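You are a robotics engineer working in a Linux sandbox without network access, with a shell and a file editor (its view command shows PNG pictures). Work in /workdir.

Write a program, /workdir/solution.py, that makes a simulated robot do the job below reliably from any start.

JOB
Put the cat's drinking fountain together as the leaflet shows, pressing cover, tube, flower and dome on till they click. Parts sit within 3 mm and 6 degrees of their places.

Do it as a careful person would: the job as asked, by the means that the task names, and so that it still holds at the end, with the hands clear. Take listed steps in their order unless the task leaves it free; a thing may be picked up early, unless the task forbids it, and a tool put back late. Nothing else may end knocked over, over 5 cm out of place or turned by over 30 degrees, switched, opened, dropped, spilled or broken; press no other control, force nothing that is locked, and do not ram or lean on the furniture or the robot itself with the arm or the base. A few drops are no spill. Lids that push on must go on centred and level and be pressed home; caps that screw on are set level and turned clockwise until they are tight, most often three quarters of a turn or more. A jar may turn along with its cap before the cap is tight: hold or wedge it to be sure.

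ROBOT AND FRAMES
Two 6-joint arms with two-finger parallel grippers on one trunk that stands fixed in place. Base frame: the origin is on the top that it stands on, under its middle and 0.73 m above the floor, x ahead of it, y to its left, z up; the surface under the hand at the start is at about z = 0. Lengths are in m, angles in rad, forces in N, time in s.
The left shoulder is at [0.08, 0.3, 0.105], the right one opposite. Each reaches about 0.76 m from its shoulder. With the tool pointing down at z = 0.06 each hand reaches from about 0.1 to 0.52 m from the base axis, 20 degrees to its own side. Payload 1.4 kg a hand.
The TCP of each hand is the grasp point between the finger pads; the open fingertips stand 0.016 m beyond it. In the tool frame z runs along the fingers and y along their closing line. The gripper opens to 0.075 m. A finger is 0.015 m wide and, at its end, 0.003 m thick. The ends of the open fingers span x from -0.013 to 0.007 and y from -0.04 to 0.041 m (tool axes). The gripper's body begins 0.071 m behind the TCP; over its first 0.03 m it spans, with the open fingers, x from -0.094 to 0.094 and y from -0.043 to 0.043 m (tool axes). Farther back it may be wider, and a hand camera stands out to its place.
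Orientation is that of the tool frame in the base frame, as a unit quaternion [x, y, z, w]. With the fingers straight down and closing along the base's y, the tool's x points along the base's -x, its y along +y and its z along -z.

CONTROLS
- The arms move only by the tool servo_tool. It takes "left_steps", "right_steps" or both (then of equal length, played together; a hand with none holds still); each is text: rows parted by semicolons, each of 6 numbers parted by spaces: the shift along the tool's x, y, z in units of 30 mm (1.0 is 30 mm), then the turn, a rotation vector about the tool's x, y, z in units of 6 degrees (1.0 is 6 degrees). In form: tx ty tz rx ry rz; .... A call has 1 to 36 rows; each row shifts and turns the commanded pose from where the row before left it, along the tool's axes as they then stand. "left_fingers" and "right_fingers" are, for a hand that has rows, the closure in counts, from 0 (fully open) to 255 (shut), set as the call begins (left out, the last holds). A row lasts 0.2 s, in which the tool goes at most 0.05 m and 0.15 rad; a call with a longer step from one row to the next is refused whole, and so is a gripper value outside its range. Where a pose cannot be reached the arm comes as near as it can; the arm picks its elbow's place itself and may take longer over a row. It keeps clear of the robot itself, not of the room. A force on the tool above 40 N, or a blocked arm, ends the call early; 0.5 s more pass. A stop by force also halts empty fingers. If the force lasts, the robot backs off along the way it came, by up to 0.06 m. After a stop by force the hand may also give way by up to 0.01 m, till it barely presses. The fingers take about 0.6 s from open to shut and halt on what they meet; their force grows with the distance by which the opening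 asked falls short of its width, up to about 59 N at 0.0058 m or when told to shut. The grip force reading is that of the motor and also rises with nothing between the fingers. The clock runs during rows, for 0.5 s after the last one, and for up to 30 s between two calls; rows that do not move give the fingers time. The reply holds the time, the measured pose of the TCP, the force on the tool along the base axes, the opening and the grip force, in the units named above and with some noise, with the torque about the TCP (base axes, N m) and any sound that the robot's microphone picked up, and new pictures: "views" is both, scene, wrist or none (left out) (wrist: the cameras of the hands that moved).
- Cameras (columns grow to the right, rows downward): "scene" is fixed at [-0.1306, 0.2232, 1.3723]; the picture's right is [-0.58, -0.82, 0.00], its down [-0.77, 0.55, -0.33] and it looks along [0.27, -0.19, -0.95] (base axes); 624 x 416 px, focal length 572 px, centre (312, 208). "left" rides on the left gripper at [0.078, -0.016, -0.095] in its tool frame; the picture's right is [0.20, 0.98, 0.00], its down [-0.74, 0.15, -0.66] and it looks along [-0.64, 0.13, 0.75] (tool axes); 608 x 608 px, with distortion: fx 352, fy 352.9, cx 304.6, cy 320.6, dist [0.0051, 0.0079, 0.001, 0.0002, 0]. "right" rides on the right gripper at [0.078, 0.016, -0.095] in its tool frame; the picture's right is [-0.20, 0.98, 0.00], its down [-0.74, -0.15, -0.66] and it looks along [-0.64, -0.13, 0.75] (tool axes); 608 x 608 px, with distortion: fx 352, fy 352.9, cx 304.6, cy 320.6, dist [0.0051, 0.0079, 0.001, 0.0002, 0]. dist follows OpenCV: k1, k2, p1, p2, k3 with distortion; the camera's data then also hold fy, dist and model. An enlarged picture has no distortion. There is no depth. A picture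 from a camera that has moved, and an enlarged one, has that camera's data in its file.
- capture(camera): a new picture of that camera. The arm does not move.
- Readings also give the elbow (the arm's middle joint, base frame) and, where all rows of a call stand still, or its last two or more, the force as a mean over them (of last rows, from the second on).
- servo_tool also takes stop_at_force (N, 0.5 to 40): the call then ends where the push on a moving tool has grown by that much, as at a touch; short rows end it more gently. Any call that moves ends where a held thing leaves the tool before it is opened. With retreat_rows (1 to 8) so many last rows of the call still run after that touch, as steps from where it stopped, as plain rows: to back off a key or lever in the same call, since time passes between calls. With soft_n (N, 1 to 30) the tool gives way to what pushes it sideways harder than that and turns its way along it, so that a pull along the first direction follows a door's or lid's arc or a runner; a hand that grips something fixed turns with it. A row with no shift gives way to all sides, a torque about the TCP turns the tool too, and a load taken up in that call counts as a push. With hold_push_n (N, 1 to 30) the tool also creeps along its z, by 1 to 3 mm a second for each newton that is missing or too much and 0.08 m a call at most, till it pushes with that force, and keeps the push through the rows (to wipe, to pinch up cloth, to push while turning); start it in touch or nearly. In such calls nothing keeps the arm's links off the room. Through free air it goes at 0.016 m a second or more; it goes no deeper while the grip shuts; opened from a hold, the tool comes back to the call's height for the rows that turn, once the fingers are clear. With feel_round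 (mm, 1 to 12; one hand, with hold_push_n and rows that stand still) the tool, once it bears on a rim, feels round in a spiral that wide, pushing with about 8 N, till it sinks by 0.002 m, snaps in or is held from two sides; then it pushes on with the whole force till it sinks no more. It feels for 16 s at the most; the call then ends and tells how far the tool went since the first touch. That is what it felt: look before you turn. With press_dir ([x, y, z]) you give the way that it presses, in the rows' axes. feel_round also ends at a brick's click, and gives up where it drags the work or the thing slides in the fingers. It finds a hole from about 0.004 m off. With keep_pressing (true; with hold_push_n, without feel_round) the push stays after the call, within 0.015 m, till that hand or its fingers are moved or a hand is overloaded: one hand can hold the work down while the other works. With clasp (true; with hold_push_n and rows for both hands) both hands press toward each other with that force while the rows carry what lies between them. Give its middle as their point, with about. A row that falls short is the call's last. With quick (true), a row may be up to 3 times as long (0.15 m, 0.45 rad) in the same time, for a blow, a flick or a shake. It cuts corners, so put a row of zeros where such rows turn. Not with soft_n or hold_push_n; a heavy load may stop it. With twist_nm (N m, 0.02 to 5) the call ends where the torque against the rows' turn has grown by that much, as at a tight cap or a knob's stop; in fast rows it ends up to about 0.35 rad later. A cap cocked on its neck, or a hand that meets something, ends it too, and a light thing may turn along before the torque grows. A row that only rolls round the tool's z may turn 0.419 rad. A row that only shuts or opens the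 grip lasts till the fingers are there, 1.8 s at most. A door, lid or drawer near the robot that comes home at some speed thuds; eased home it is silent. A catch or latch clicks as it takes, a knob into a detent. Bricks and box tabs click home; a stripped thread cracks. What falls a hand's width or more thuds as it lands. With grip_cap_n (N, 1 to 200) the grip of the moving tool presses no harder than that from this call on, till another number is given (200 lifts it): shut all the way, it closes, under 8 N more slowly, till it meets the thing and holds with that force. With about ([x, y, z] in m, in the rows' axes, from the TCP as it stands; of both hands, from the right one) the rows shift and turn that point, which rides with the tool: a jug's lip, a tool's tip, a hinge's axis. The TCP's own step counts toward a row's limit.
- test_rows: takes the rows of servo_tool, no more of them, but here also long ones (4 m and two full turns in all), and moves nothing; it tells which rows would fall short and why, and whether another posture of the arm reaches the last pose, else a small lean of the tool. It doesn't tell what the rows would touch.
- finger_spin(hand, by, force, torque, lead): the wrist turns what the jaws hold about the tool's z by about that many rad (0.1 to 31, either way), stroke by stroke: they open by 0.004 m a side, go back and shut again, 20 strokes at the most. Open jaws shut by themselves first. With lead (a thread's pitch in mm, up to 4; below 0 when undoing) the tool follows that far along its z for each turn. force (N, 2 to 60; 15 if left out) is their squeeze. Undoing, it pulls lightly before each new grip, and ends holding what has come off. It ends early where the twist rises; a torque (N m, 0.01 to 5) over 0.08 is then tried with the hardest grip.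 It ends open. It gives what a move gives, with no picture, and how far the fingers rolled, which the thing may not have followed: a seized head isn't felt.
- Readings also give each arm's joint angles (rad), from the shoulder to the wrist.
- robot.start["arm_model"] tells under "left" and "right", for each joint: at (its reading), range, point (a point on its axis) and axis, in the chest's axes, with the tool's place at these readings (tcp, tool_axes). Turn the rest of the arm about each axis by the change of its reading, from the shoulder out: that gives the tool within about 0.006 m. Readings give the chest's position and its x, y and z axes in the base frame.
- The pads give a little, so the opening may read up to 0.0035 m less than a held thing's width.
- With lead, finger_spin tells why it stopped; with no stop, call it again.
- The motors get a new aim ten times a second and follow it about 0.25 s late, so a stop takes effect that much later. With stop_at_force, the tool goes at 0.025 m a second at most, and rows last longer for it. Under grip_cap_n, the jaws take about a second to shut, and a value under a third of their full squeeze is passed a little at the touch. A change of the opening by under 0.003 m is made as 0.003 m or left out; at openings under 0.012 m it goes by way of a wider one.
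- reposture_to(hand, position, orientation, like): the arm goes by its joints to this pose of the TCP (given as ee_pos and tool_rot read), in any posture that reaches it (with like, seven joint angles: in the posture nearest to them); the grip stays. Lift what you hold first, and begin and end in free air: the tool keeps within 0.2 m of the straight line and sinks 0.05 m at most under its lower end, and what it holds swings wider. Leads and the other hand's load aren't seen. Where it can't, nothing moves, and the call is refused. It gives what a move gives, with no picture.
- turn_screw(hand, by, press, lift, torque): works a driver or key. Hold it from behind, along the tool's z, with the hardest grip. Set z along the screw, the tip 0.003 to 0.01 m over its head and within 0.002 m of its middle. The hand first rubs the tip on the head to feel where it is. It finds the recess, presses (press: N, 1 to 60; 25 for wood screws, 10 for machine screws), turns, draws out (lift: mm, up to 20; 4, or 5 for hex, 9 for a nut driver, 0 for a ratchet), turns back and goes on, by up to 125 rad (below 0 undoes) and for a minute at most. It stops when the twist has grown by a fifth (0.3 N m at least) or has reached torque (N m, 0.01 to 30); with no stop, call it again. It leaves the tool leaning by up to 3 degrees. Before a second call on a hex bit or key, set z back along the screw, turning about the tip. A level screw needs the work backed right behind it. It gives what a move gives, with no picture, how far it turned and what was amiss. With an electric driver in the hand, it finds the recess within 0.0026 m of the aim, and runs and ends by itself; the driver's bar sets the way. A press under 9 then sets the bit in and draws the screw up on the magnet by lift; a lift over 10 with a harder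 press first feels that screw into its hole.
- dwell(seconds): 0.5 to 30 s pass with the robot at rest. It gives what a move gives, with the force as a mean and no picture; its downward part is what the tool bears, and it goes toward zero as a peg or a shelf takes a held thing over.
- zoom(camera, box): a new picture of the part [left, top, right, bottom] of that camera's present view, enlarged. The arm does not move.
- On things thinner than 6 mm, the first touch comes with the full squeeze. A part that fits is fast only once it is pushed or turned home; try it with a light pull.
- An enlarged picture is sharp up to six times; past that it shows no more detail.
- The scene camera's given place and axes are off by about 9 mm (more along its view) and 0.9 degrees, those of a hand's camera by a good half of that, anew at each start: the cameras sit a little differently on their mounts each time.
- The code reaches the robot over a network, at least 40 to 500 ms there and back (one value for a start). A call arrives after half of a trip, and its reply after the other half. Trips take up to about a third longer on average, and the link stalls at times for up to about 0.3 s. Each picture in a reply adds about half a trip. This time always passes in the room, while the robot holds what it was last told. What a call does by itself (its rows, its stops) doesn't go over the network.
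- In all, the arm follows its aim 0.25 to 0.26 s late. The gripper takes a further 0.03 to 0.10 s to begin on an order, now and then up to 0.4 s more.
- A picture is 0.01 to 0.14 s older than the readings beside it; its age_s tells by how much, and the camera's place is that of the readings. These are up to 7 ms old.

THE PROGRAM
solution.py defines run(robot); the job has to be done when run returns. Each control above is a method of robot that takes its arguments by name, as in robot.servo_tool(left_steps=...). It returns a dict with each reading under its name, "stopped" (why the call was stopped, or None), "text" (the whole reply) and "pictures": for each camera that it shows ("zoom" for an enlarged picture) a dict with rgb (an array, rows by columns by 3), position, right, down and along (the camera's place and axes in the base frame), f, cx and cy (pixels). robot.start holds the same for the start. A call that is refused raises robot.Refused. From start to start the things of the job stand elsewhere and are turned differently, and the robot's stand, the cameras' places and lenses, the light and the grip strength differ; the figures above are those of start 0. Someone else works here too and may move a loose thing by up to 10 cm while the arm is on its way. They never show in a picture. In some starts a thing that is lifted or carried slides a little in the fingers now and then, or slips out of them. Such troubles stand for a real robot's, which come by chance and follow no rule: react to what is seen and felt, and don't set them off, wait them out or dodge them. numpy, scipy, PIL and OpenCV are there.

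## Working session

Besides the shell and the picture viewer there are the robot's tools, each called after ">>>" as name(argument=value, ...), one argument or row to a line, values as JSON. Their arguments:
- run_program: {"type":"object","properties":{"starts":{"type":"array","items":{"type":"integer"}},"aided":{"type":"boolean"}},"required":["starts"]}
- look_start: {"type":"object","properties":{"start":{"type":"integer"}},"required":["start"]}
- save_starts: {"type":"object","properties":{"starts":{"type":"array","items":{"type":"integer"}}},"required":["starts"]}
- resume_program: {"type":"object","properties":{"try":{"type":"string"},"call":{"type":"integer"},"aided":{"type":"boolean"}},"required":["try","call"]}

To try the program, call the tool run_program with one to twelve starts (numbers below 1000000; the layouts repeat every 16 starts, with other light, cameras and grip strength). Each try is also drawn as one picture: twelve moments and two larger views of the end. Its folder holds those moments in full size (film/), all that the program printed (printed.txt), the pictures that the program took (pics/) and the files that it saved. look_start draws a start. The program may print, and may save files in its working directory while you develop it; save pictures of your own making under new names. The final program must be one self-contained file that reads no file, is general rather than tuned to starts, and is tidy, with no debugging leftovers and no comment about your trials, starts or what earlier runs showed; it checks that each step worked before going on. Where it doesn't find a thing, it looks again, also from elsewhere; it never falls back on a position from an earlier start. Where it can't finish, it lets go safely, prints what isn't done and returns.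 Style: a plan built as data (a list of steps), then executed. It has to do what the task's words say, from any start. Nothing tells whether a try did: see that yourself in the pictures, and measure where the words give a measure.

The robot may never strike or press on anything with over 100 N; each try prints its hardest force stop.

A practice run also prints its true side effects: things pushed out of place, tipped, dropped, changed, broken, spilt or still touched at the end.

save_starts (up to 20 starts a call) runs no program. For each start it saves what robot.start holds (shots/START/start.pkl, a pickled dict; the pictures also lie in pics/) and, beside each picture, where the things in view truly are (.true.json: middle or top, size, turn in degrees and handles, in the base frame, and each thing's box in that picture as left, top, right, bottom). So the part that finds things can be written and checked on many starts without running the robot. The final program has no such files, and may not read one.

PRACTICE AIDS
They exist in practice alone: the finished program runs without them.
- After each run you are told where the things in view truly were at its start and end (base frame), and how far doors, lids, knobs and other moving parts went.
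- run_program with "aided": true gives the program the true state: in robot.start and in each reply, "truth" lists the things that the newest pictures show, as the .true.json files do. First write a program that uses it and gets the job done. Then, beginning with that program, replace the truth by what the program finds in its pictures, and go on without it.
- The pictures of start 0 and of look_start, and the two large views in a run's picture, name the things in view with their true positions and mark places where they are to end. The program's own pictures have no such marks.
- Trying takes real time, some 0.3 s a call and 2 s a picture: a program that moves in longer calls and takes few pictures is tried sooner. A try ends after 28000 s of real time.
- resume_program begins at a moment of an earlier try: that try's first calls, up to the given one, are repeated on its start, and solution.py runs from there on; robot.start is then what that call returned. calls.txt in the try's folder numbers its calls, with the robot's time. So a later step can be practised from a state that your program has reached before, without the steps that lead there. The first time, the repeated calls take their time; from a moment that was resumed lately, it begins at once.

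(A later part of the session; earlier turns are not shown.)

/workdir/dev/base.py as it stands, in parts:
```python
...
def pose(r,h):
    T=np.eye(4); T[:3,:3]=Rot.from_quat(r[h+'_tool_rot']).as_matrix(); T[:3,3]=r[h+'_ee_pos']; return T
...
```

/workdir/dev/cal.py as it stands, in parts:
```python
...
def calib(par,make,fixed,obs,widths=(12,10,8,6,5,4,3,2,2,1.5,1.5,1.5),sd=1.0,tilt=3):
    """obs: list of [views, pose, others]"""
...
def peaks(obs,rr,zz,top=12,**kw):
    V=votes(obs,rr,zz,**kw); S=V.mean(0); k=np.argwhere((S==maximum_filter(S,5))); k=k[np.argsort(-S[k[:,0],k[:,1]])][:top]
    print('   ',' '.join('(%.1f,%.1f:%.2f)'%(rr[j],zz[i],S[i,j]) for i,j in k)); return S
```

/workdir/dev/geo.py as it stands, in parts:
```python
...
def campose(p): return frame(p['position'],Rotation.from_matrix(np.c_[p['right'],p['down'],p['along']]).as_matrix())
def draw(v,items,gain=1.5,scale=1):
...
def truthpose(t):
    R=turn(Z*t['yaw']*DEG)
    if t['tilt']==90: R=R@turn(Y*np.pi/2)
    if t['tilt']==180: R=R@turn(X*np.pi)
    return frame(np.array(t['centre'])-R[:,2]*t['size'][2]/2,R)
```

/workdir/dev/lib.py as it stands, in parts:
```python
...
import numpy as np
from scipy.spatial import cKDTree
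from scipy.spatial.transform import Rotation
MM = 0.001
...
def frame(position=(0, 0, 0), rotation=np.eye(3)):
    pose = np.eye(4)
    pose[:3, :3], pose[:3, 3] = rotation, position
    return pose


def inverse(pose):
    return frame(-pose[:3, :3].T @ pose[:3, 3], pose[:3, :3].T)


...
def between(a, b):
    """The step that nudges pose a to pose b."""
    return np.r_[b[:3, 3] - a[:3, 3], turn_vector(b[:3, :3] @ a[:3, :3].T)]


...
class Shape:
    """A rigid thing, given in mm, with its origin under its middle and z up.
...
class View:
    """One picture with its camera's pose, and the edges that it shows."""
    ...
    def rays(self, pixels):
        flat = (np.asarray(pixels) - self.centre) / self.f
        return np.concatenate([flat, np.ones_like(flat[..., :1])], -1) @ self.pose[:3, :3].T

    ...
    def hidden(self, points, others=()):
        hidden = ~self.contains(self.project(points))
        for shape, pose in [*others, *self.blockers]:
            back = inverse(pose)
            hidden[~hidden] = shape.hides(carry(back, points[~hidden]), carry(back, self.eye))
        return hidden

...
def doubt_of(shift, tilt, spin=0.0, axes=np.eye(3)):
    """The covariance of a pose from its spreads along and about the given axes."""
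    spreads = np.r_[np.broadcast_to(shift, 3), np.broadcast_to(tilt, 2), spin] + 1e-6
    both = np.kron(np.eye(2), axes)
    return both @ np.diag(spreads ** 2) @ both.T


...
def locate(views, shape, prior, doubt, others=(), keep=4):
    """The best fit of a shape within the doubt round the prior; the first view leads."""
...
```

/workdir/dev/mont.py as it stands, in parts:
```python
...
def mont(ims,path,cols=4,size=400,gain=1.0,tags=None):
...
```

```bash
cd /workdir && cat dev/base.py dev/kin.py dev/exp.py dev/geo.py dev/cal.py dev/mont.py dev/t4.py dev/t6.py
```

```text
import numpy as np, pickle, time
from scipy.spatial.transform import Rotation as Rot
def pose(r,h):
    T=np.eye(4); T[:3,:3]=Rot.from_quat(r[h+'_tool_rot']).as_matrix(); T[:3,3]=r[h+'_ee_pos']; return T
def rows_to(A,B,step=0.03,turn=0.12,n=None):
    d=B[:3,3]-A[:3,3]; w=Rot.from_matrix(A[:3,:3].T@B[:3,:3]).as_rotvec()
    n=n or max(1,int(np.ceil(max(np.linalg.norm(d)/step,np.linalg.norm(w)/turn))))
    R=A[:3,:3]; out=[]
    for i in range(n):
        out.append(np.r_[R.T@d/n/0.03,w/n/np.radians(6)]); R=R@Rot.from_rotvec(w/n).as_matrix()
    return out
def txt(rows): return '; '.join(' '.join('%.4f'%v for v in r) for r in rows)
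DOWN=np.diag([-1.,1,-1])
def mk(p,yaw=0,pitch=0):
    T=np.eye(4); T[:3,:3]=Rot.from_euler('z',yaw,degrees=True).as_matrix()@Rot.from_euler('y',pitch,degrees=True).as_matrix()@DOWN; T[:3,3]=p; return T
import numpy as np, pickle
from scipy.spatial.transform import Rotation as Rot
from scipy.optimize import least_squares
J=[0,1,3,4,5,6]
def rod(a,t):
    K=np.array([[0,-a[2],a[1]],[a[2],0,-a[0]],[-a[1],a[0],0]]); return np.eye(3)+np.sin(t)*K+(1-np.cos(t))*K@K
class Kin:
    def __init__(s,start,h):
        m=start['arm_model'][h]; c=np.array([0,0,start['chest position'][2]])
        s.q0=np.array(m['at'])[J]; s.lim=np.array(m['range'])[J]
        s.p=np.array(m['point'])[J]+c; a=np.array(m['axis'])[J]; s.a=a/np.linalg.norm(a,axis=1)[:,None]
        s.T0=np.eye(4); s.T0[:3,:3]=Rot.from_matrix(np.array(m['tool_axes']).T).as_matrix(); s.T0[:3,3]=np.array(m['tcp'])+c
    def frames(s,q):
        M=np.eye(4); P=[];A=[]
        for i in range(6):
            P.append(M[:3,:3]@s.p[i]+M[:3,3]); A.append(M[:3,:3]@s.a[i])
            E=np.eye(4); E[:3,:3]=rod(s.a[i],q[i]-s.q0[i]); E[:3,3]=s.p[i]-E[:3,:3]@s.p[i]; M=M@E
        return M@s.T0,np.array(P),np.array(A)
    def fk(s,q): return s.frames(q)[0]
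    def jac(s,q):
        T,P,A=s.frames(q); return T,np.vstack([np.cross(A,T[:3,3]-P).T,A.T])
    def ik(s,G,q=None,it=60):
        q=s.q0.copy() if q is None else q.copy(); W=np.array([1,1,1,.2,.2,.2])
        for i in range(it):
            T,Jm=s.jac(q); e=np.r_[G[:3,3]-T[:3,3],Rot.from_matrix(G[:3,:3]@T[:3,:3].T).as_rotvec()]*W
            if np.linalg.norm(e)<1e-5: break
            Jm=Jm*W[:,None]; d=np.linalg.solve(Jm.T@Jm+1e-4*np.eye(6),Jm.T@e); d*=min(1,0.4/np.abs(d).max())
            q=np.clip(q+d,s.lim[:,0],s.lim[:,1])
        return q,np.linalg.norm(e)
from PIL import Image
SH={'left':np.array([.06,.3]),'right':np.array([.06,-.3])}
class Bot:
    def __init__(s,robot):
        s.robot=robot; s.r=robot.start; s.K={h:Kin(robot.start,h) for h in SH}; s.cmd={h:pose(s.r,h) for h in SH}; s.log=[]
    def q(s,h): return np.array(s.r[h+'_joint angles'])[J]
    def nat(s,h,p,pitch,dyaw=0):
        d=np.array(p[:2])-SH[h]; return mk(p,np.degrees(np.arctan2(d[1],d[0]))+dyaw,-pitch)
    def send(s,h,rows,**kw):
        for i in range(0,len(rows),36):
            s.r=s.robot.servo_tool(**{h+'_steps':txt(rows[i:i+36])},**kw)
        return s.r
    def lin(s,h,G,step=0.03,**kw):
        rows=rows_to(s.cmd[h],G,step); s.cmd[h]=G.copy(); return s.send(h,rows,**kw)
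    def go(s,h,G,**kw):
        K=s.K[h]; qa,_=K.ik(s.cmd[h],s.q(h)); qb,e=K.ik(G,qa)
        if e>1e-3: print('unreachable',h,G[:3,3],e); G=K.fk(qb)
        P=[K.fk(qa+(qb-qa)*t) for t in np.linspace(0,1,30)]
        L=sum(max(np.linalg.norm(a[:3,3]-b[:3,3])/0.04,Rot.from_matrix(a[:3,:3].T@b[:3,:3]).magnitude()/0.12) for a,b in zip(P,P[1:]))
        n=int(L)+1; rows=[]; A=s.cmd[h]; z0,z1=A[2,3],G[2,3]
        for i in range(1,n+1):
            B=K.fk(qa+(qb-qa)*i/n) if i<n else G
            B[2,3]=max(B[2,3],min(z0,z1)); rows+=rows_to(A,B,0.049,0.149); A=B
        s.cmd[h]=G.copy(); return s.send(h,rows,**kw)
    def err(s,h):
        T=pose(s.r,h); C=s.cmd[h]
        return np.round((T[:3,3]-C[:3,3])*1000,1),np.round(Rot.from_matrix(T[:3,:3]@C[:3,:3].T).as_rotvec(degrees=True),2)
    def cap(s,cam,tag=''):
        r=s.robot.capture(camera=cam); s.log.append(dict(tag=tag,cam=cam,pic=r['pictures'][cam],truth=r.get('truth'),r={k:v for k,v in s.r.items() if k not in('pictures','truth')})); return r
    def zoom(s,cam,box,tag=''):
        r=s.robot.zoom(camera=cam,box=[int(v) for v in box]); s.log.append(dict(tag=tag,cam=cam,box=box,pic=r['pictures']['zoom'],r={k:v for k,v in s.r.items() if k not in('pictures','truth')})); return r
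    def save(s): pickle.dump(s.log,open('log.pkl','wb'))
from lib import *
from mont import *
import pickle,time
def bar(x0,x1,w,a=0):
    p=np.array([[x0,-w/2],[x1,-w/2],[x1,w/2],[x0,w/2]]); c,s=np.cos(a),np.sin(a); return p@np.array([[c,s],[-s,c]])
P={}
P['cordless pump']=(dict(R=21,h=24.5,rc=12.7,ri=10.2,H=29,hf=24.5,r1=7,r2=5.5,h2=23),lambda p:Shape([(0,0),(p['R'],0),(p['R'],p['h']),(p['rc'],p['h']),(p['rc'],p['H']),(p['ri'],p['H']),(p['ri'],p['hf']),(p['r1'],p['hf']),(p['r2'],p['h2']),(p['r2'],10),(0,10)],faint=(9,)),['R'])
P['impeller']=(dict(rm=5,h1=14,h2=15.2,R=9,H=24.5,rh=3,w=1.2,Rv=9),lambda p:Shape([(0,0),(p['rm'],0),(p['rm'],p['h1']),(p['R'],p['h1']),(p['R'],p['h2']),(p['rh'],p['h2']),(p['rh'],p['H']),(0,p['H'])],faint=(5,),slabs=[(bar(p['rh'],p['Rv'],p['w'],k*np.pi/3),p['h2'],p['H']) for k in range(6)],fold=6),['R'])
P['foam ring']=(dict(R=29,r=21.5,H=19),lambda p:Shape([(p['r'],0),(p['R'],0),(p['R'],p['H']),(p['r'],p['H'])]),['R'])
P['impeller cover']=(dict(R=16.5,h1=14,r2=15.5,h2=15,rn=4.8,h3=22.5,rt=4,H=24,rd=3),lambda p:Shape([(0,0),(p['R'],0),(p['R'],p['h1']),(p['r2'],p['h2']),(p['rn'],p['h2']),(p['rn'],p['h3']),(p['rt'],p['H']),(p['rd'],p['H']),(0,p['H'])],faint=(5,)),['R'])
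P['riser tube']=(dict(R=8,r=5,H=58),lambda p:Shape([(p['r'],0),(p['R'],0),(p['R'],p['H']),(p['r'],p['H'])]),['R'])
P['flower dome']=(dict(R=16,h1=10,r2=13,h2=14.5,r3=7,h3=17.3,H=18),lambda p:Shape([(0,0),(p['R'],0),(p['R'],p['h1']),(p['r2'],p['h2']),(p['r3'],p['h3']),(0,p['H'])],faint=(3,4)),['R'])
P['filter dish']=(dict(R=83.5,h1=9,h2=12,ri=72,hf=2.5,rh=16.5,H=25,r=8.5,ro=74,w=3,hd=11),lambda p:Shape([(p['r'],0),(p['ro'],0),(p['ro'],p['h1']),(p['R'],p['h1']),(p['R'],p['h2']),(p['ri'],p['h2']),(p['ri'],p['hf']),(p['rh'],p['hf']),(p['rh'],p['H']),(p['r'],p['H'])],slabs=[(bar(p['rh'],p['ri'],p['w'],a),p['hf'],p['hd']) for a in (np.pi/2,-np.pi/2)],fold=2),['R'])
P['drinking plate']=(dict(R=90,h1=7,h2=10,rh=14,H=24,r=8.5,hh=10),lambda p:Shape([(p['r'],p['h1']),(p['R'],p['h1']),(p['R'],p['h2']),(p['rh'],p['hh']),(p['rh'],p['H']),(p['r'],p['H'])]),['R'])
P['fountain basin']=(dict(R=90,H=76,ri=86,hl=62,rl=78,hf=4,ro=26,hr=8,rr=22.5,rb=88,rc=74,hc=7),lambda p:Shape([(0,0),(p['rb'],0),(p['R'],2),(p['R'],p['H']),(p['ri'],p['H']),(p['ri'],p['hl']),(p['rl'],p['hl']),(p['rl'],p['hc']),(p['rc'],p['hf']),(p['ro'],p['hf']),(p['ro'],p['hr']),(p['rr'],p['hr']),(p['rr'],p['hf']),(0,p['hf'])],faint=(2,)),['R'])
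P['holder']=(dict(R=13,H=10,r1=6.3,r=5.3,h=9),lambda p:Shape([(p['r'],0),(p['R'],0),(p['R'],p['H']),(p['r1'],p['H']),(p['r'],p['h'])]),['R'])
P['peg']=(dict(R=4.3,h=12.5,r=3.5,H=14),lambda p:Shape([(0,0),(p['R'],0),(p['R'],p['h']),(p['r'],p['H']),(0,p['H'])],faint=(2,)),['H'])
P['flower spout']=(dict(R=13,H=26,r=5,hp=14,r0=8),lambda p:Shape([(p['r'],0),(p['R'],0),(p['R'],p['H']),(p['r'],p['H'])]),['R'])
def campose(p): return frame(p['position'],Rotation.from_matrix(np.c_[p['right'],p['down'],p['along']]).as_matrix())
def draw(v,items,gain=1.5,scale=1):
    a=np.clip(v.rgb*gain,0,255).astype(np.uint8)
    if scale!=1: a=cv2.resize(a,None,fx=scale,fy=scale,interpolation=cv2.INTER_CUBIC)
    for k,(sh,T) in enumerate(items):
        pts,tan=v.visible_edges(sh,T,[it for j,it in enumerate(items) if j!=k])
        if not len(pts): continue
        o,d,_=edge_terms(v,pts,tan,T)
        for u,dd in zip(v.project(carry(T,pts)),d):
            cv2.circle(a,tuple((((u+0.5)*scale-0.5)*16).astype(int)),20,(0,255,0) if dd<1.2 else (255,0,0),-1,cv2.LINE_AA,4)
    return a
def truthpose(t):
    R=turn(Z*t['yaw']*DEG)
    if t['tilt']==90: R=R@turn(Y*np.pi/2)
    if t['tilt']==180: R=R@turn(X*np.pi)
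    return frame(np.array(t['centre'])-R[:,2]*t['size'][2]/2,R)
from geo import *
np.set_printoptions(precision=2,suppress=True,linewidth=170)
def calib(par,make,fixed,obs,widths=(12,10,8,6,5,4,3,2,2,1.5,1.5,1.5),sd=1.0,tilt=3):
    """obs: list of [views, pose, others]"""
    par=dict(par); names=[k for k in par if k not in fixed]; p0=dict(par); priors=[o[1].copy() for o in obs]
    for w in widths:
        sh=make(par); alts=[make({**par,k:par[k]+1e-4}) for k in names]
        n=6*len(obs)+len(names); H=np.zeros((n,n)); b=np.zeros(n); sup=[]
        for i,o in enumerate(obs):
            T=o[1]; B=np.linalg.inv(doubt_of(0.01,tilt*DEG,(10 if sh.fold else 0)*DEG,T[:3,:3])); ii=np.arange(6*i,6*i+6); H[np.ix_(ii,ii)]+=B; b[ii]+=B@between(T,priors[i])
            for v in o[0]:
                eye=carry(inverse(T),v.eye); P_,Tn=sh.edges(eye); ok=~v.hidden(carry(T,P_),[(sh,T)]+list(o[2]))
                off,d,sl=edge_terms(v,P_[ok],Tn[ok],T); JV=[]
                for a in alts:
                    Q=a.edges(eye)[0]
                    JV.append(np.sum(sl[:,:3]*((Q-P_)[ok]@T[:3,:3].T),1)/1e-4 if len(Q)==len(P_) else 0*off)
                Jm=np.c_[sl,np.array(JV).T]; idx=np.r_[ii,np.arange(n-len(names),n)]; ww=w*min(1,max(0.4,v.f/1000)) if w>3 else w
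                wt=np.maximum(1-(d/ww)**2,0)**2/(0.3*ww)**2*0.3
                H[np.ix_(idx,idx)]+=Jm.T@(Jm*wt[:,None]); b[idx]+=Jm.T@(wt*off); sup.append(np.mean(np.exp(-.5*d**2)))
        idx=np.arange(n-len(names),n); H[idx,idx]+=1/sd**2; b[idx]+=np.array([p0[k]-par[k] for k in names])/sd**2
        x=np.linalg.solve(H,b); C=np.linalg.inv(H)
        for k,dx in zip(names,x[idx]): par[k]+=dx
        for i,o in enumerate(obs): o[1]=nudged(o[1],x[6*i:6*i+6])
    print('  ',', '.join('%s=%.2f(%.2f)'%(k,par[k],np.sqrt(C[j,j])) for k,j in zip(names,idx)),np.round(sup,2))
    return par
from scipy.ndimage import maximum_filter
def votes(obs,rr,zz,tol=0.7,n=72):
    a=np.linspace(0,2*np.pi,n,endpoint=False); R,Zz=np.meshgrid(rr,zz); tot=[]
    for o in obs:
        T=o[1]
        for v in o[0]:
            P_=np.concatenate([R[...,None,None]*polar(1,a),np.broadcast_to(Zz[...,None,None],R.shape+(n,1))],-1).reshape(-1,3)*MM
            Tn=np.tile(np.c_[polar(1,a+np.pi/2),0*a],(R.size,1))
            off,d,_=v.match(carry(T,P_),Tn@T[:3,:3].T); tot.append(np.exp(-.5*(d/tol)**2).reshape(R.shape+(n,)).mean(-1))
    return np.array(tot)
def peaks(obs,rr,zz,top=12,**kw):
    V=votes(obs,rr,zz,**kw); S=V.mean(0); k=np.argwhere((S==maximum_filter(S,5))); k=k[np.argsort(-S[k[:,0],k[:,1]])][:top]
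    print('   ',' '.join('(%.1f,%.1f:%.2f)'%(rr[j],zz[i],S[i,j]) for i,j in k)); return S
import numpy as np, cv2
from PIL import Image
def mont(ims,path,cols=4,size=400,gain=1.0,tags=None):
    rows=(len(ims)+cols-1)//cols; out=np.zeros((rows*size,cols*size,3),np.uint8)
    for i,a in enumerate(ims):
        a=np.asarray(a); s=size/max(a.shape[:2]); a=cv2.resize(a,(int(a.shape[1]*s),int(a.shape[0]*s)),interpolation=cv2.INTER_AREA if s<1 else cv2.INTER_CUBIC)
        a=np.clip(a*float(gain),0,255).astype(np.uint8)
        if tags: cv2.putText(a,str(tags[i]),(3,14),0,0.5,(255,255,0),1)
        out[(i//cols)*size:(i//cols)*size+a.shape[0],(i%cols)*size:(i%cols)*size+a.shape[1]]=a
    Image.fromarray(out).save(path)
from geo import *
from base import pose
np.set_printoptions(precision=2,suppress=True,linewidth=170)
groups={}
for s in range(16):
    st=pickle.load(open(f'../shots/{s}/start.pkl','rb'))
    for h in ('left','right'):
        p=st['pictures'][h]; groups[s,h]=[(p,st[h+'_finger_gap'])]
MOUNT={h:frame([0.078,sg*0.016,-0.095],Rotation.from_matrix([[-sg*0.203,-0.739,-0.643],[0.979,-sg*0.153,-sg*0.133],[0,-0.657,0.754]]).as_matrix()) for h,sg in (('left',-1),('right',1))}
for s in (1,3,7,8,11):
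    for l in pickle.load(open(f'../runs/008_start{s}/log.pkl','rb')):
        if l['tag'] in ('open','z128','f128','s4'): groups[s,l['cam']].append((l['pic'],l['r'][l['cam']+'_finger_gap']))
print([g for _,g in groups[3,'left']])
views={k:[(View(p,MOUNT[k[1]]),g) for p,g in v] for k,v in groups.items()}
# segments: pairs of free points
V=np.array([[7,2.5,12],[7.2,6.5,-12],[7.3,8,-16],[7.4,22,-48],[5,0,14.5],[-4,0,12.5],[-8,0,9],[-52,2,-38]],float)
def pts(V,gap):
    P=[];T=[]
    for sg in (-1,1):
        for k,n in zip(range(0,len(V),2),(14,14,6,18)):
            t=(np.arange(n)+.5)/n; p=V[k]+t[:,None]*(V[k+1]-V[k]); p=p*MM+[0,gap/2,0]; P.append(p*[1,sg,1]); T.append(np.tile(unit(V[k+1]-V[k])*[1,sg,1],(n,1)))
    return np.vstack(P),np.vstack(T)
class Fake:
    def __init__(s,V,gap): s.e=pts(V,gap)
    def edges(s,eye): return s.e
    def hides(s,p,e): return np.zeros(len(p),bool)
poses={}
for k,vs in views.items():
    v,g=vs[0]; f=locate([v],Fake(V,g),np.eye(4),doubt_of(0.004,0.4*DEG,0.4*DEG)); poses[k]=f.pose
keys=list(views); V0=V.copy()
for it,w in enumerate([6,5,4,3,3,2,2,1.5,1.5,1.5,1.5]):
    n=len(keys)*6+V.size; H=np.zeros((n,n)); b=np.zeros(n); sup=[]
    for i,k in enumerate(keys):
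        T=poses[k]; B=np.linalg.inv(doubt_of(0.003,0.35*DEG,0.35*DEG)); ii=np.arange(6*i,6*i+6); H[np.ix_(ii,ii)]+=B; b[ii]+=B@between(T,np.eye(4))
        for v,g in views[k]:
            P_,Tn=pts(V,g); ok=v.contains(v.project(carry(T,P_)))
            if g<0.01: ok&=np.tile(np.arange(52)<28,2)
            o,d,sl=edge_terms(v,P_[ok],Tn[ok],T); JV=[]
            for j in range(V.size):
                W=V.copy(); W.flat[j]+=1; JV.append(np.sum(sl[:,:3]*((pts(W,g)[0]-P_)[ok]@T[:3,:3].T),1))
            Jm=np.c_[sl,np.array(JV).T]; idx=np.r_[ii,np.arange(n-V.size,n)]; wt=np.maximum(1-(d/w)**2,0)**2/0.7**2
            H[np.ix_(idx,idx)]+=Jm.T@(Jm*wt[:,None]); b[idx]+=Jm.T@(wt*o); sup.append(np.mean(d<0.8))
    idx=np.arange(n-V.size,n); H[idx,idx]+=1/2.5**2; b[idx]+=(V0-V).ravel()/2.5**2
    x=np.linalg.solve(H,b); V=V+x[idx].reshape(V.shape)
    for i,k in enumerate(keys): poses[k]=nudged(poses[k],x[6*i:6*i+6])
    if it==5:
        for k,vs in views.items():
            v,g=vs[0]; poses[k]=locate([v],Fake(V,g),np.eye(4),doubt_of(0.004,0.4*DEG,0.4*DEG)).pose
print(V,np.mean(sup),np.min(sup))
A=np.array([between(np.eye(4),poses[k])/[MM,MM,MM,DEG,DEG,DEG] for k in keys]); print(A.mean(0),A.std(0),A[::2].mean(0),A[1::2].mean(0),np.abs(A).max(0))
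pickle.dump(poses,open('mounts.pkl','wb'))
ims=[]
for k in ((3,'left'),(8,'right')):
    for j in (0,2,4): v,g=views[k][j]; ims.append(draw(v,[(Fake(V,g),poses[k])],2.0))
mont(ims,'../pics/a.png',cols=3,size=480)
from cal import *
L=pickle.load(open('../runs/006_start5/log.pkl','rb')); poses=pickle.load(open('poses6.pkl','rb'))
S={
'cordless pump':((13,15),dict(R=21,h=25.5),lambda p:Shape([(0,0),(p['R'],0),(p['R'],p['h']),(0,p['h'])]),(3,22),(-1,31)),
'foam ring':((31,33),dict(R=29,H=19,r=21.6),lambda p:Shape([(p['r'],0),(p['R'],0),(p['R'],p['H']),(p['r'],p['H'])],faint=(0,)),(20,30),(-1,20)),
'impeller cover':((39,41),dict(R=16.5,h=13,r=15.5,H=14),lambda p:Shape([(0,0),(p['R'],0),(p['R'],p['h']),(p['r'],p['H']),(0,p['H'])]),(2,17),(-1,26)),
'flower dome':((43,45),)+P['flower dome'][:2]+((10,17),(-1,19)),
'filter dish':((3,5),dict(R=83.5,h=11,r=9.3,H=25,rh=19),lambda p:Shape([(p['r'],9),(p['R'],9),(p['R'],p['h']),(p['rh'],p['h']),(p['rh'],p['H']),(p['r'],p['H'])],faint=(0,1,3)),(7,85),(-2,27)),
'drinking plate':((23,25),dict(R=90,h=9,r=9.3,H=24),lambda p:Shape([(p['r'],7),(p['R'],7),(p['R'],p['h']),(15,p['h']),(15,p['H']),(p['r'],p['H'])],faint=(0,1,3,4)),(7,91),(-2,26)),
'impeller':((27,29),dict(rm=5.15,h1=13.9,h2=15,R=9,H=24.5,rh=3,w=1.2,Rv=8.9),P['impeller'][1],(2,10),(-1,26)),
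}
for n,(I,par,mk_,rr,zz) in S.items():
    obs=[[[View(L[i]['pic'],campose(L[i]['pic']))],poses[i],[]] for i in I]; print(n)
    par=calib(par,mk_,['R']+(['H'] if n in('filter dish','drinking plate') else []),obs,widths=(20,16,12,10,8,6,5,4,3,2,2,1.5,1.5))
    st=0.1 if rr[1]<40 else 0.25
    peaks(obs,np.arange(*rr,st),np.arange(*zz,2*st),n=48,top=14)
```

View /workdir/start0/pics/000_scene.png

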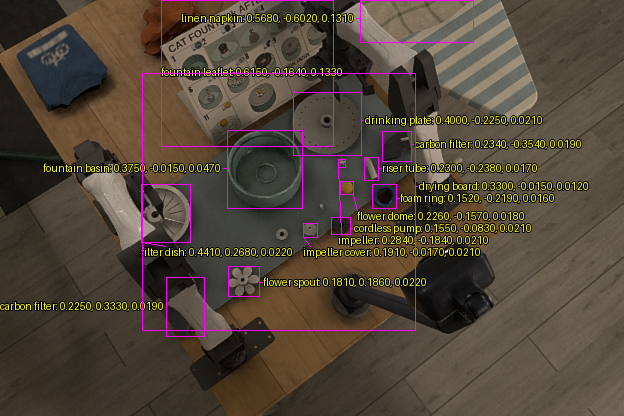

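```bash
cd /workdir/dev && cat > t7.py <<'E'
from geo import *
L=pickle.load(open('../runs/006_start5/log.pkl','rb'))
I=[1,3,7,9,13,23,27,29,31,39,43,47]
ims=[]
for i in I:
    a=L[i]['pic']['rgb'].astype(float); a=255*(a/np.percentile(a,99.5)).clip(0,1)**0.75; ims.append(a)
mont(ims,'../pics/a.png',cols=4,size=400,tags=I)
E
python t7.py; head -c 3000 ../all.txt
```

```text
--- 0 {'position': [-0.1306, 0.2232, 1.3723], 'right': [-0.5792, -0.8152, 0.0], 'down': [-0.7705, 0.5474, -0.3266], 'along': [0.2662, -0.1892, -0.9452], 'f': 571.5, 'cx': 312.0, 'cy': 208.0, 'age_s': 0.023}
   cordless pump [0.155, -0.083, 0.021] [0.042, 0.042, 0.029] 130.0 22 [-0.004, 0.045]
   impeller [0.284, -0.184, 0.021] [0.018, 0.018, 0.024] -172.0 0 [0.009, 0.034]
   foam ring [0.152, -0.219, 0.016] [0.058, 0.058, 0.019] 16.0 13 [-0.001, 0.033]
   filter dish [0.441, 0.268, 0.022] [0.167, 0.167, 0.025] 129.0 0 [0.009, 0.034]
   carbon filter [0.225, 0.333, 0.019] [0.067, 0.141, 0.02] 41.0 0 [0.009, 0.029]
   carbon filter [0.234, -0.354, 0.019] [0.067, 0.141, 0.02] -23.0 0 [0.009, 0.029]
   drinking plate [0.4, -0.225, 0.021] [0.18, 0.18, 0.024] -90.0 0 [0.009, 0.033]
   impeller cover [0.191, -0.017, 0.021] [0.033, 0.033, 0.024] -180.0 0 [0.009, 0.033]
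   riser tube [0.23, -0.238, 0.017] [0.016, 0.016, 0.058] 67.0 90 [0.009, 0.025]
   flower spout [0.181, 0.186, 0.022] [0.074, 0.068, 0.026] 64.0 0 [0.009, 0.035]
   flower dome [0.226, -0.157, 0.018] [0.032, 0.032, 0.018] 7.0 0 [0.009, 0.027]
   fountain leaflet [0.615, -0.164, 0.133] [0.42, 0.193, 0.265] -91.0 0 [0.0, 0.265]
   fountain basin [0.375, -0.015, 0.047] [0.18, 0.18, 0.076] -90.0 0 [0.009, 0.085]
   drying board [0.33, -0.015, 0.012] [0.74, 0.33, 0.023] -90.0 0 [0.0, 0.023]
   linen napkin
--- 1 {'position': [-0.1186, -0.8592, 0.3438], 'right': [0.9098, -0.4149, 0.0], 'down': [-0.1041, -0.2282, -0.968], 'along': [0.4017, 0.8808, -0.2509], 'f': 512.8, 'cx': 312.0, 'cy': 208.0, 'age_s': 0.12}
   cordless pump [0.263, 0.215, 0.024] [0.042, 0.042, 0.029] 132.0 0 [0.009, 0.038]
   impeller [0.241, -0.109, 0.021] [0.018, 0.018, 0.024] 37.0 0 [0.009, 0.034]
   foam ring [0.106, -0.119, 0.01] [0.058, 0.058, 0.019] 18.0 0 [0.0, 0.019]
   filter dish [0.449, 0.222, 0.022] [0.167, 0.167, 0.025] -22.0 0 [0.009, 0.034]
   carbon filter [0.243, 0.307, 0.019] [0.067, 0.141, 0.02] 90.0 0 [0.009, 0.029]
   carbon filter [0.243, -0.337, 0.019] [0.067, 0.141, 0.02] -90.0 0 [0.009, 0.029]
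   drinking plate [0.4, -0.225, 0.021] [0.18, 0.18, 0.024] -90.0 0 [0.009, 0.033]
   impeller cover [0.154, -0.246, 0.018] [0.033, 0.033, 0.024] 13.0 23 [-0.001, 0.036]
   riser tube [0.129, 0.225, 0.008] [0.016, 0.016, 0.058] -100.0 90 [0.0, 0.016]
   flower spout [0.094, 0.08, 0.013] [0.074, 0.068, 0.026] 105.0 0 [0.0, 0.026]
   flower dome [0.275, -0.22, 0.018] [0.032, 0.032, 0.018] 74.0 0 [0.009, 0.027]
   fountain leaflet [0.632, -0.186, 0.133] [0.42, 0.193, 0.265] -91.0 0 [0.0, 0.265]
   fountain basin [0.375, -0.015, 0.047] [0.18, 0.18, 0.076] -90.0 0 [0.009, 0.085]
   drying board [0.33, -0.015, 0.012] [0.74, 0.33, 0.023] -90.0 0 [0.0, 0.023]
   linen napkin
   badge stand leaflet [0.175, -0.309, -0.207] [0.42, 0.193, 0.265] -180.0 0 [-0.34, -0.075]
--- 2 {'position': [-0.3615, 0.63, 0.5415], 'right': [-0.7449, -0.6672, 0.0], 'down': [-0.3028, 0.338, -0.8911], 'along': [0.5945, -0.6638, -0.4538], 'f': 52
```

View /workdir/pics/a.png

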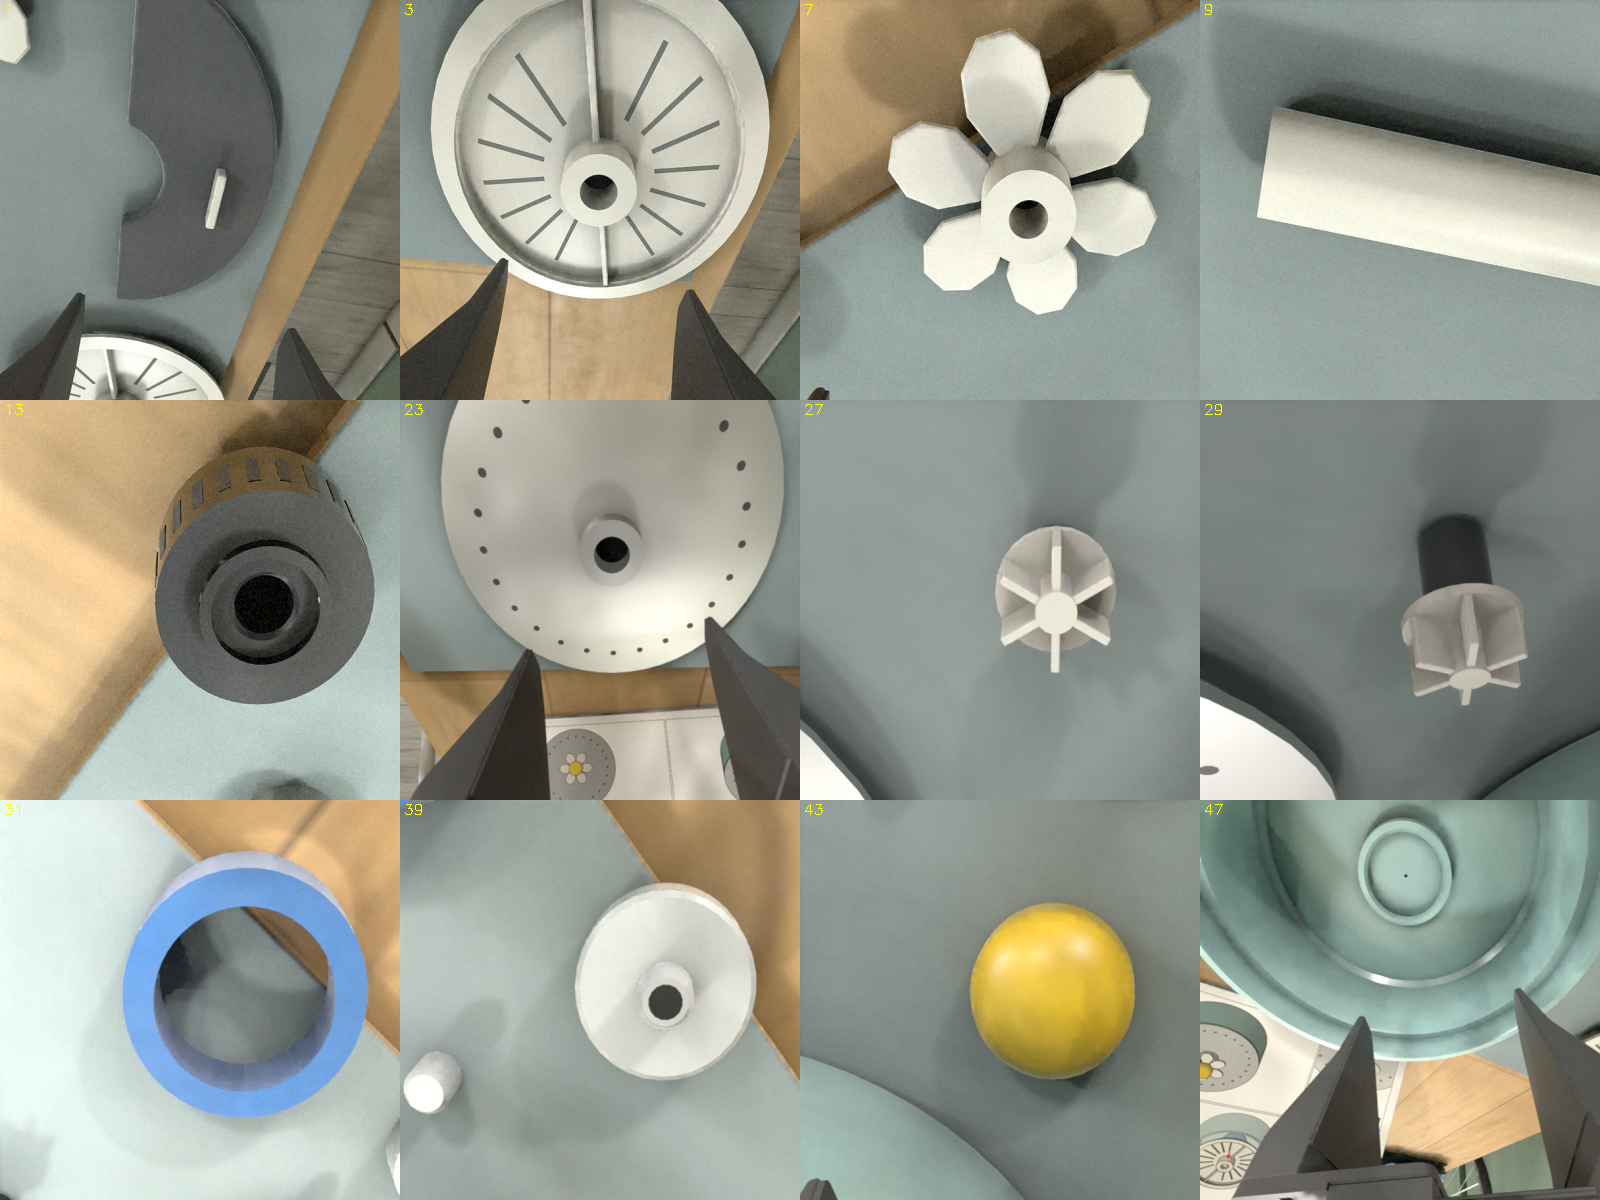

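```bash
cd /workdir/dev && cat > t7.py <<'E'
from geo import *
ims=[];tags=[]
for s in (1,8):
    L=pickle.load(open(f'../runs/008_start{s}/log.pkl','rb'))
    for i,l in enumerate(L):
        if l['tag'] in ('s1','s2','s3') and l['cam']==('left' if s==1 else 'right'):
            a=l['pic']['rgb'].astype(float); a=255*(a/np.percentile(a,99.5)).clip(0,1)**0.75; ims.append(a); tags.append((s,i,l['tag']))
mont(ims,'../pics/a.png',cols=3,size=520,tags=tags)
print([(i,l['tag'],l['cam']) for i,l in enumerate(L)])
print(L[8]['truth'][0])
E
python t7.py
```

```text
[(0, 's0', 'left'), (1, 's1', 'left'), (2, 's2', 'left'), (3, 's3', 'left'), (4, 's4', 'left'), (5, 's5', 'left'), (6, 'open', 'left'), (7, 'f128', 'left'), (8, 'z128', 'left'), (9, 'f255', 'left'), (10, 'z255', 'left'), (11, 's6', 'left'), (12, 's7', 'left'), (13, 's0', 'right'), (14, 's1', 'right'), (15, 's2', 'right'), (16, 's3', 'right'), (17, 's4', 'right'), (18, 's5', 'right'), (19, 'open', 'right'), (20, 'f128', 'right'), (21, 'z128', 'right'), (22, 'f255', 'right'), (23, 'z255', 'right'), (24, 's6', 'right'), (25, 's7', 'right')]Traceback (most recent call last):
  File "/workdir/dev/t7.py", line 10, in <module>
    print(L[8]['truth'][0])
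          ~~~~^^^^^^^^^
KeyError: 'truth'
```

View /workdir/pics/a.png

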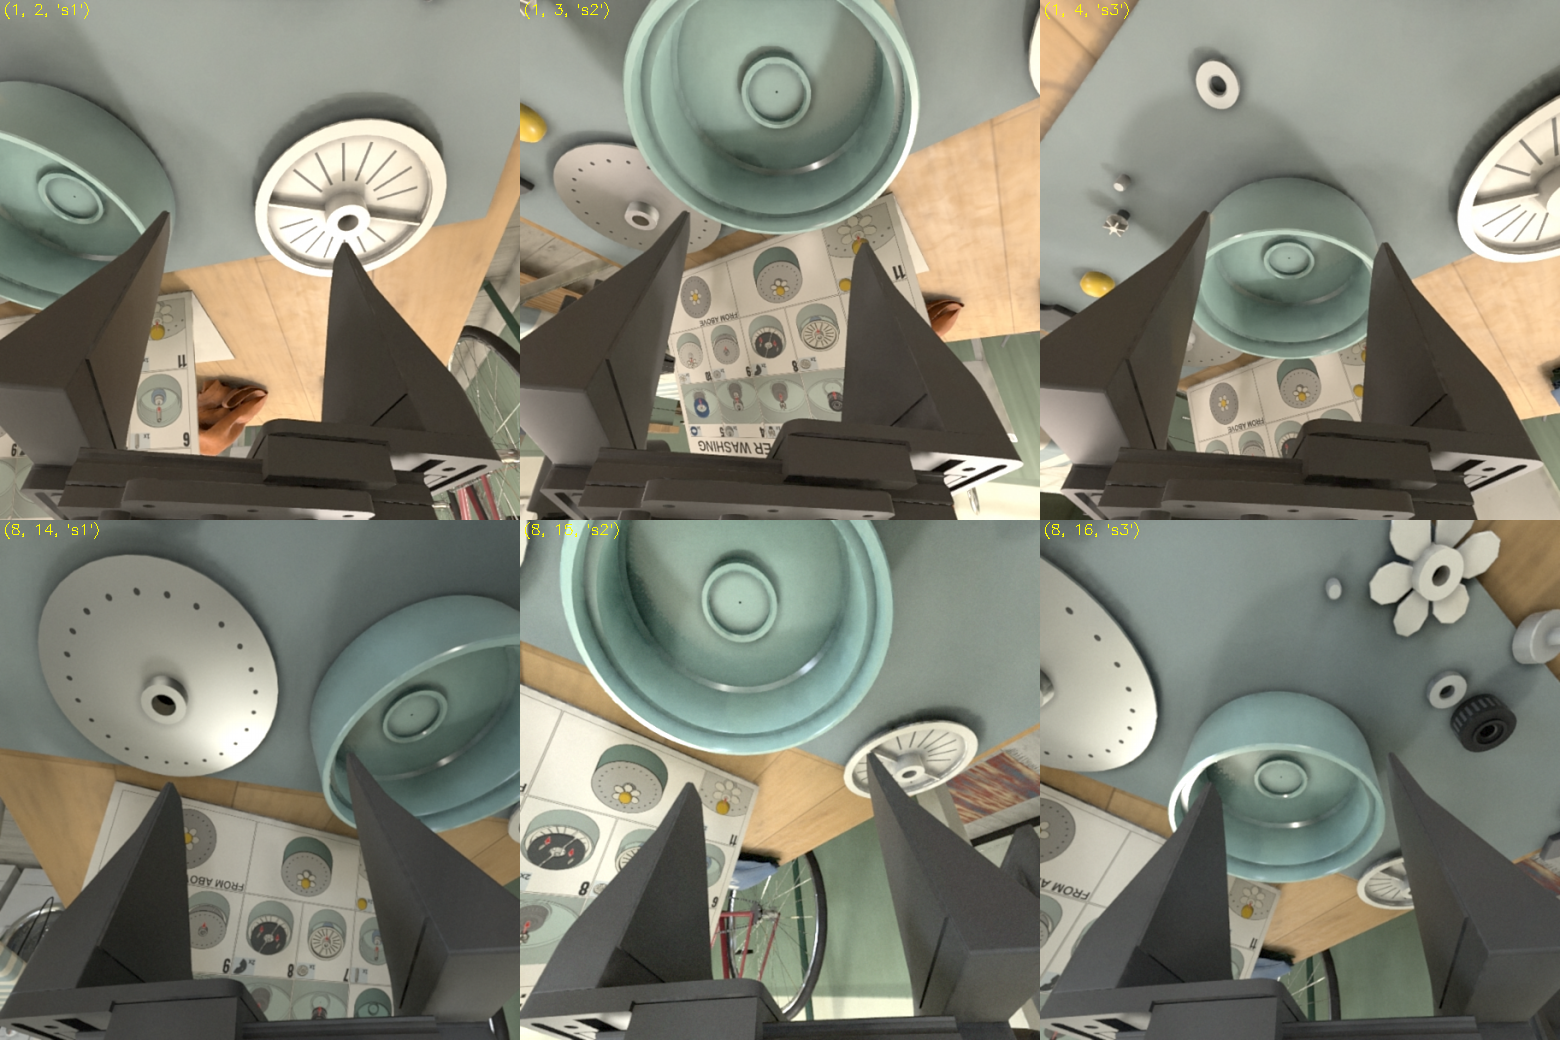

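```bash
cd /workdir && python - <<'E'
import re
s=open('src/00_head.py').read()
s=s.replace("from scipy.spatial import cKDTree","from scipy.spatial import ConvexHull, cKDTree")
open('src/00_head.py','w').write(s)
s=open('src/10_shape.py').read()
s+='''

class Block:
    """A convex body, given by its corners in mm, that only hides things."""

    def __init__(self, corners):
        self.faces = ConvexHull(np.array(corners) * MM).equations

    def hides(self, points, eye):
        outside = points @ self.faces[:, :3].T + self.faces[:, 3]
        change = (eye - points) @ self.faces[:, :3].T
        shares = -outside / np.where(np.abs(change) < 1e-12, 1e-12, change)
        first = np.where(change < 0, shares, 0).max(1, initial=0)
        return first < np.where(change >= 0, shares, 1).min(1, initial=1)
'''
open('src/10_shape.py','w').write(s)
E
cat build.sh; cat src/*.py > dev/lib.py
cd dev; cat >> geo.py <<'E'
MOUNT={h:frame([0.078,sg*0.016,-0.095],Rotation.from_matrix([[-sg*0.203,-0.739,-0.643],[0.979,-sg*0.153,-sg*0.133],[0,-0.657,0.754]]).as_matrix()) for h,sg in (('left',-1),('right',1))}
MOUNTS=pickle.load(open('/workdir/dev/mounts.pkl','rb'))
FB=[[(8,-.7,17),(-6,-.7,17),(8,4,15),(-6,4,15),(8,-.7,-14),(8,9,-14),(-33,-.7,-14),(-33,7,-14)],
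    [(8,-.7,-14),(8,9,-14),(-33,-.7,-14),(-33,7,-14),(8,-.7,-72),(8,34,-72),(-92,-.7,-64),(-92,14,-64),(-92,14,-72)]]
def blockers(gap,tool):
    out=[(Block([(x,y,z) for x in (-100,8) for y in (-90,90) for z in (-69,-90)]),tool)]
    for sg in (-1,1):
        for c in FB: out.append((Block((np.array(c)+[0,gap/2/MM,0])*[1,sg,1]),tool))
    return out
def mkview(l,s):
    h=l['cam']; v=View(l['pic'],campose(l['pic'])); v.tool=inverse(MOUNT[h])@MOUNTS[s,h]@frame([0,0,-.001])
    v.blockers=blockers(l['r'][h+'_finger_gap'],v.pose@v.tool); v.gap=l['r'][h+'_finger_gap']; return v
def repose(v,T):
    v.pose=T; v.blockers=blockers(v.gap,v.pose@v.tool)
E
cat > t7.py <<'E'
from geo import *
ims=[]
for s,i in ((1,3),(8,7),(8,22)):
    L=pickle.load(open(f'../runs/008_start{s}/log.pkl','rb')); v=mkview(L[i],s)
    px=np.stack(np.meshgrid(np.arange(608),np.arange(608)),-1).reshape(-1,2)
    hid=v.hidden(v.eye+v.rays(px)*0.5).reshape(608,608).astype(np.uint8)
    a=np.clip(v.rgb*1.7,0,255).astype(np.uint8); cs,_=cv2.findContours(hid,cv2.RETR_LIST,cv2.CHAIN_APPROX_NONE); cv2.drawContours(a,cs,-1,(255,0,0),1); ims.append(a)
mont(ims,'../pics/a.png',cols=3,size=500)
E
python t7.py
```

```text
#!/bin/bash
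# build.sh [extra files...] : concatenates src into dev/lib.py and solution.py
cd /workdir; cat src/*.py > dev/lib.py; cat src/*.py "$@" > solution.py
```

View /workdir/pics/a.png

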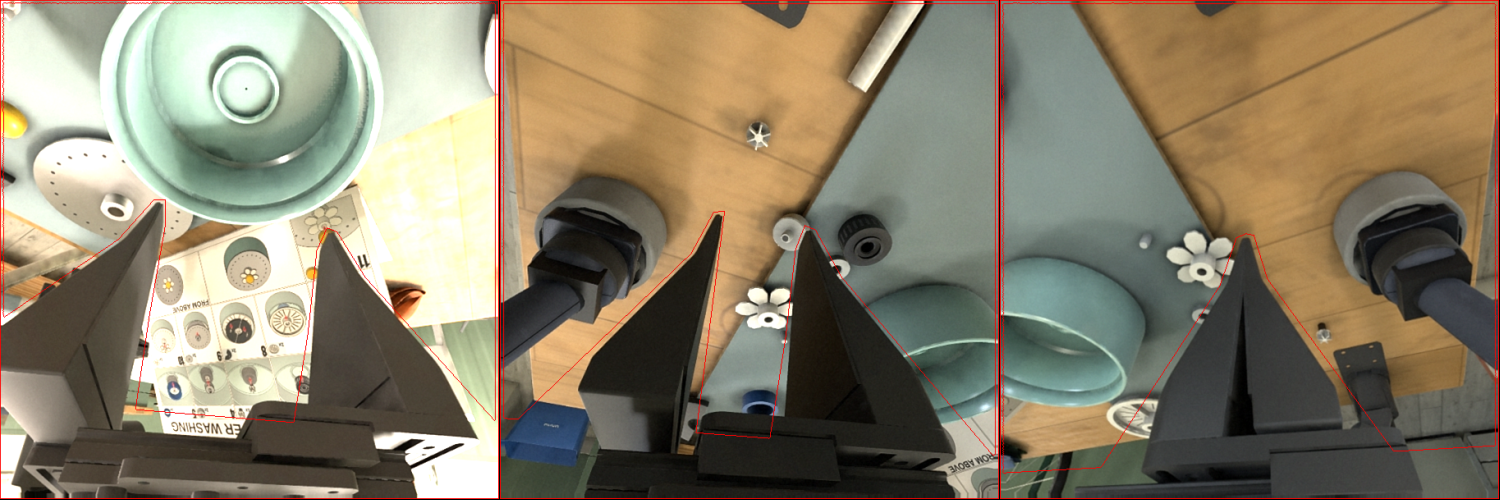

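```bash
cd /workdir/dev; cat > t8.py <<'E'
from cal import *
obs=[]
par=dict(R=90,H=76,ri=85.5,ro=26,hr=9,rr=22)
mk_=lambda p:Shape([(0,0),(p['R'],0),(p['R'],p['H']),(p['ri'],p['H']),(p['ri'],4),(p['ro'],4),(p['ro'],p['hr']),(p['rr'],p['hr']),(p['rr'],4),(0,4)],faint=(4,5,8))
for s in (1,3,7,8,11):
    L=pickle.load(open(f'../runs/008_start{s}/log.pkl','rb'))
    for l in L:
        if l['tag'] in ('s2','s3'):
            t=[t for t in l['truth'] if t['name']=='fountain basin'][0]
            v=mkview(l,s); f=locate([v],mk_(par),truthpose(t),doubt_of(0.012,3*DEG))
            print(s,l['cam'],l['tag'],round(f.support,2),between(truthpose(t),f.pose)/[MM,MM,MM,DEG,DEG,DEG])
            obs.append([[v],f.pose,[]])
par=calib(par,mk_,['R','H'],obs,widths=(5,4,3,2,2,1.5,1.5),sd=3)
peaks(obs,np.arange(19,28,.2),np.arange(0,16,.3),n=48,top=8)
peaks(obs,np.arange(70,92,.3),np.arange(-2,79,.5),n=72,top=20)
pickle.dump([o[1] for o in obs],open('basin.pkl','wb'))
mont([draw(o[0][0],[(mk_(par),o[1])]) for o in obs[:4]],'../pics/a.png',cols=2,size=600)
E
python t8.py
```

```text
1 left s2 0.74 [ -4.04 -11.04   4.37  -1.93  -0.17   0.  ]
1 left s3 0.74 [ -3.05 -10.24   0.7   -1.89  -0.54   0.  ]
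1 right s2 0.73 [ 1.39 15.89  6.07  2.92 -1.52  0.  ]
1 right s3 0.62 [ 1.95 10.08  7.46  1.99 -0.82 -0.  ]
3 left s2 0.7 [-10.68 -15.51   7.    -3.59   1.41   0.  ]
3 left s3 0.65 [-10.38 -15.14   7.12  -2.42   2.32  -0.  ]
3 right s2 0.63 [ -4.98 -11.15  -1.66  -0.45   2.57  -0.  ]
3 right s3 0.62 [  3.09 -14.99  -2.39  -0.54   0.71  -0.  ]
7 left s2 0.71 [ -8.37 -10.9    4.53  -2.07   0.92   0.  ]
7 left s3 0.64 [-6.48 -9.53  4.27 -1.23  1.83 -0.  ]
7 right s2 0.64 [ 8.64 -9.57 -9.4  -2.16  2.25  0.  ]
7 right s3 0.64 [ 11.36  -8.27 -14.18  -2.05   0.66  -0.  ]
8 left s2 0.73 [ 3.38 -4.43  9.57 -1.02 -2.5   0.  ]
8 left s3 0.68 [ 6.34 -6.36 11.75 -2.05 -2.91  0.  ]
8 right s2 0.69 [ 3.11  5.32  8.3   1.47 -0.77  0.  ]
8 right s3 0.67 [ 6.97  6.95 10.72  1.48 -2.16  0.  ]
11 left s2 0.75 [-3.77 -0.15 -2.1   0.45  0.18 -0.  ]
11 left s3 0.7 [-7.35 -1.28 -1.39  0.04  0.66 -0.  ]
11 right s2 0.54 [-9.04 -5.   -4.18  0.93  2.46  0.  ]
11 right s3 0.64 [-8.91 -0.22 -6.34  0.38 -0.21  0.  ]
   ri=85.80(0.02), ro=26.23(0.03), hr=11.17(0.07), rr=22.22(0.03) [0.79 0.84 0.79 0.59 0.74 0.72 0.67 0.66 0.75 0.71 0.68 0.68 0.78 0.78 0.75 0.7  0.82 0.71 0.56 0.62]
    (26.4,13.5:0.69) (22.2,11.1:0.62) (24.0,7.8:0.51) (23.0,14.1:0.49) (26.6,3.9:0.40) (20.4,8.1:0.37) (27.4,6.3:0.34) (21.4,6.0:0.32)
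    (90.1,76.0:0.54) (78.7,61.5:0.53) (85.9,76.0:0.51) (84.7,61.5:0.40) (87.4,78.0:0.34) (79.3,66.5:0.29) (88.3,74.0:0.29) (74.5,7.5:0.28) (85.0,55.5:0.27) (90.7,72.5:0.27) (78.1,11.5:0.24) (89.2,-1.5:0.23) (90.4,56.0:0.22) (90.4,51.0:0.22) (79.0,2.0:0.19) (71.5,19.5:0.16) (83.5,4.5:0.15) (77.2,16.5:0.13) (86.2,64.0:0.11) (91.0,60.5:0.09)
```

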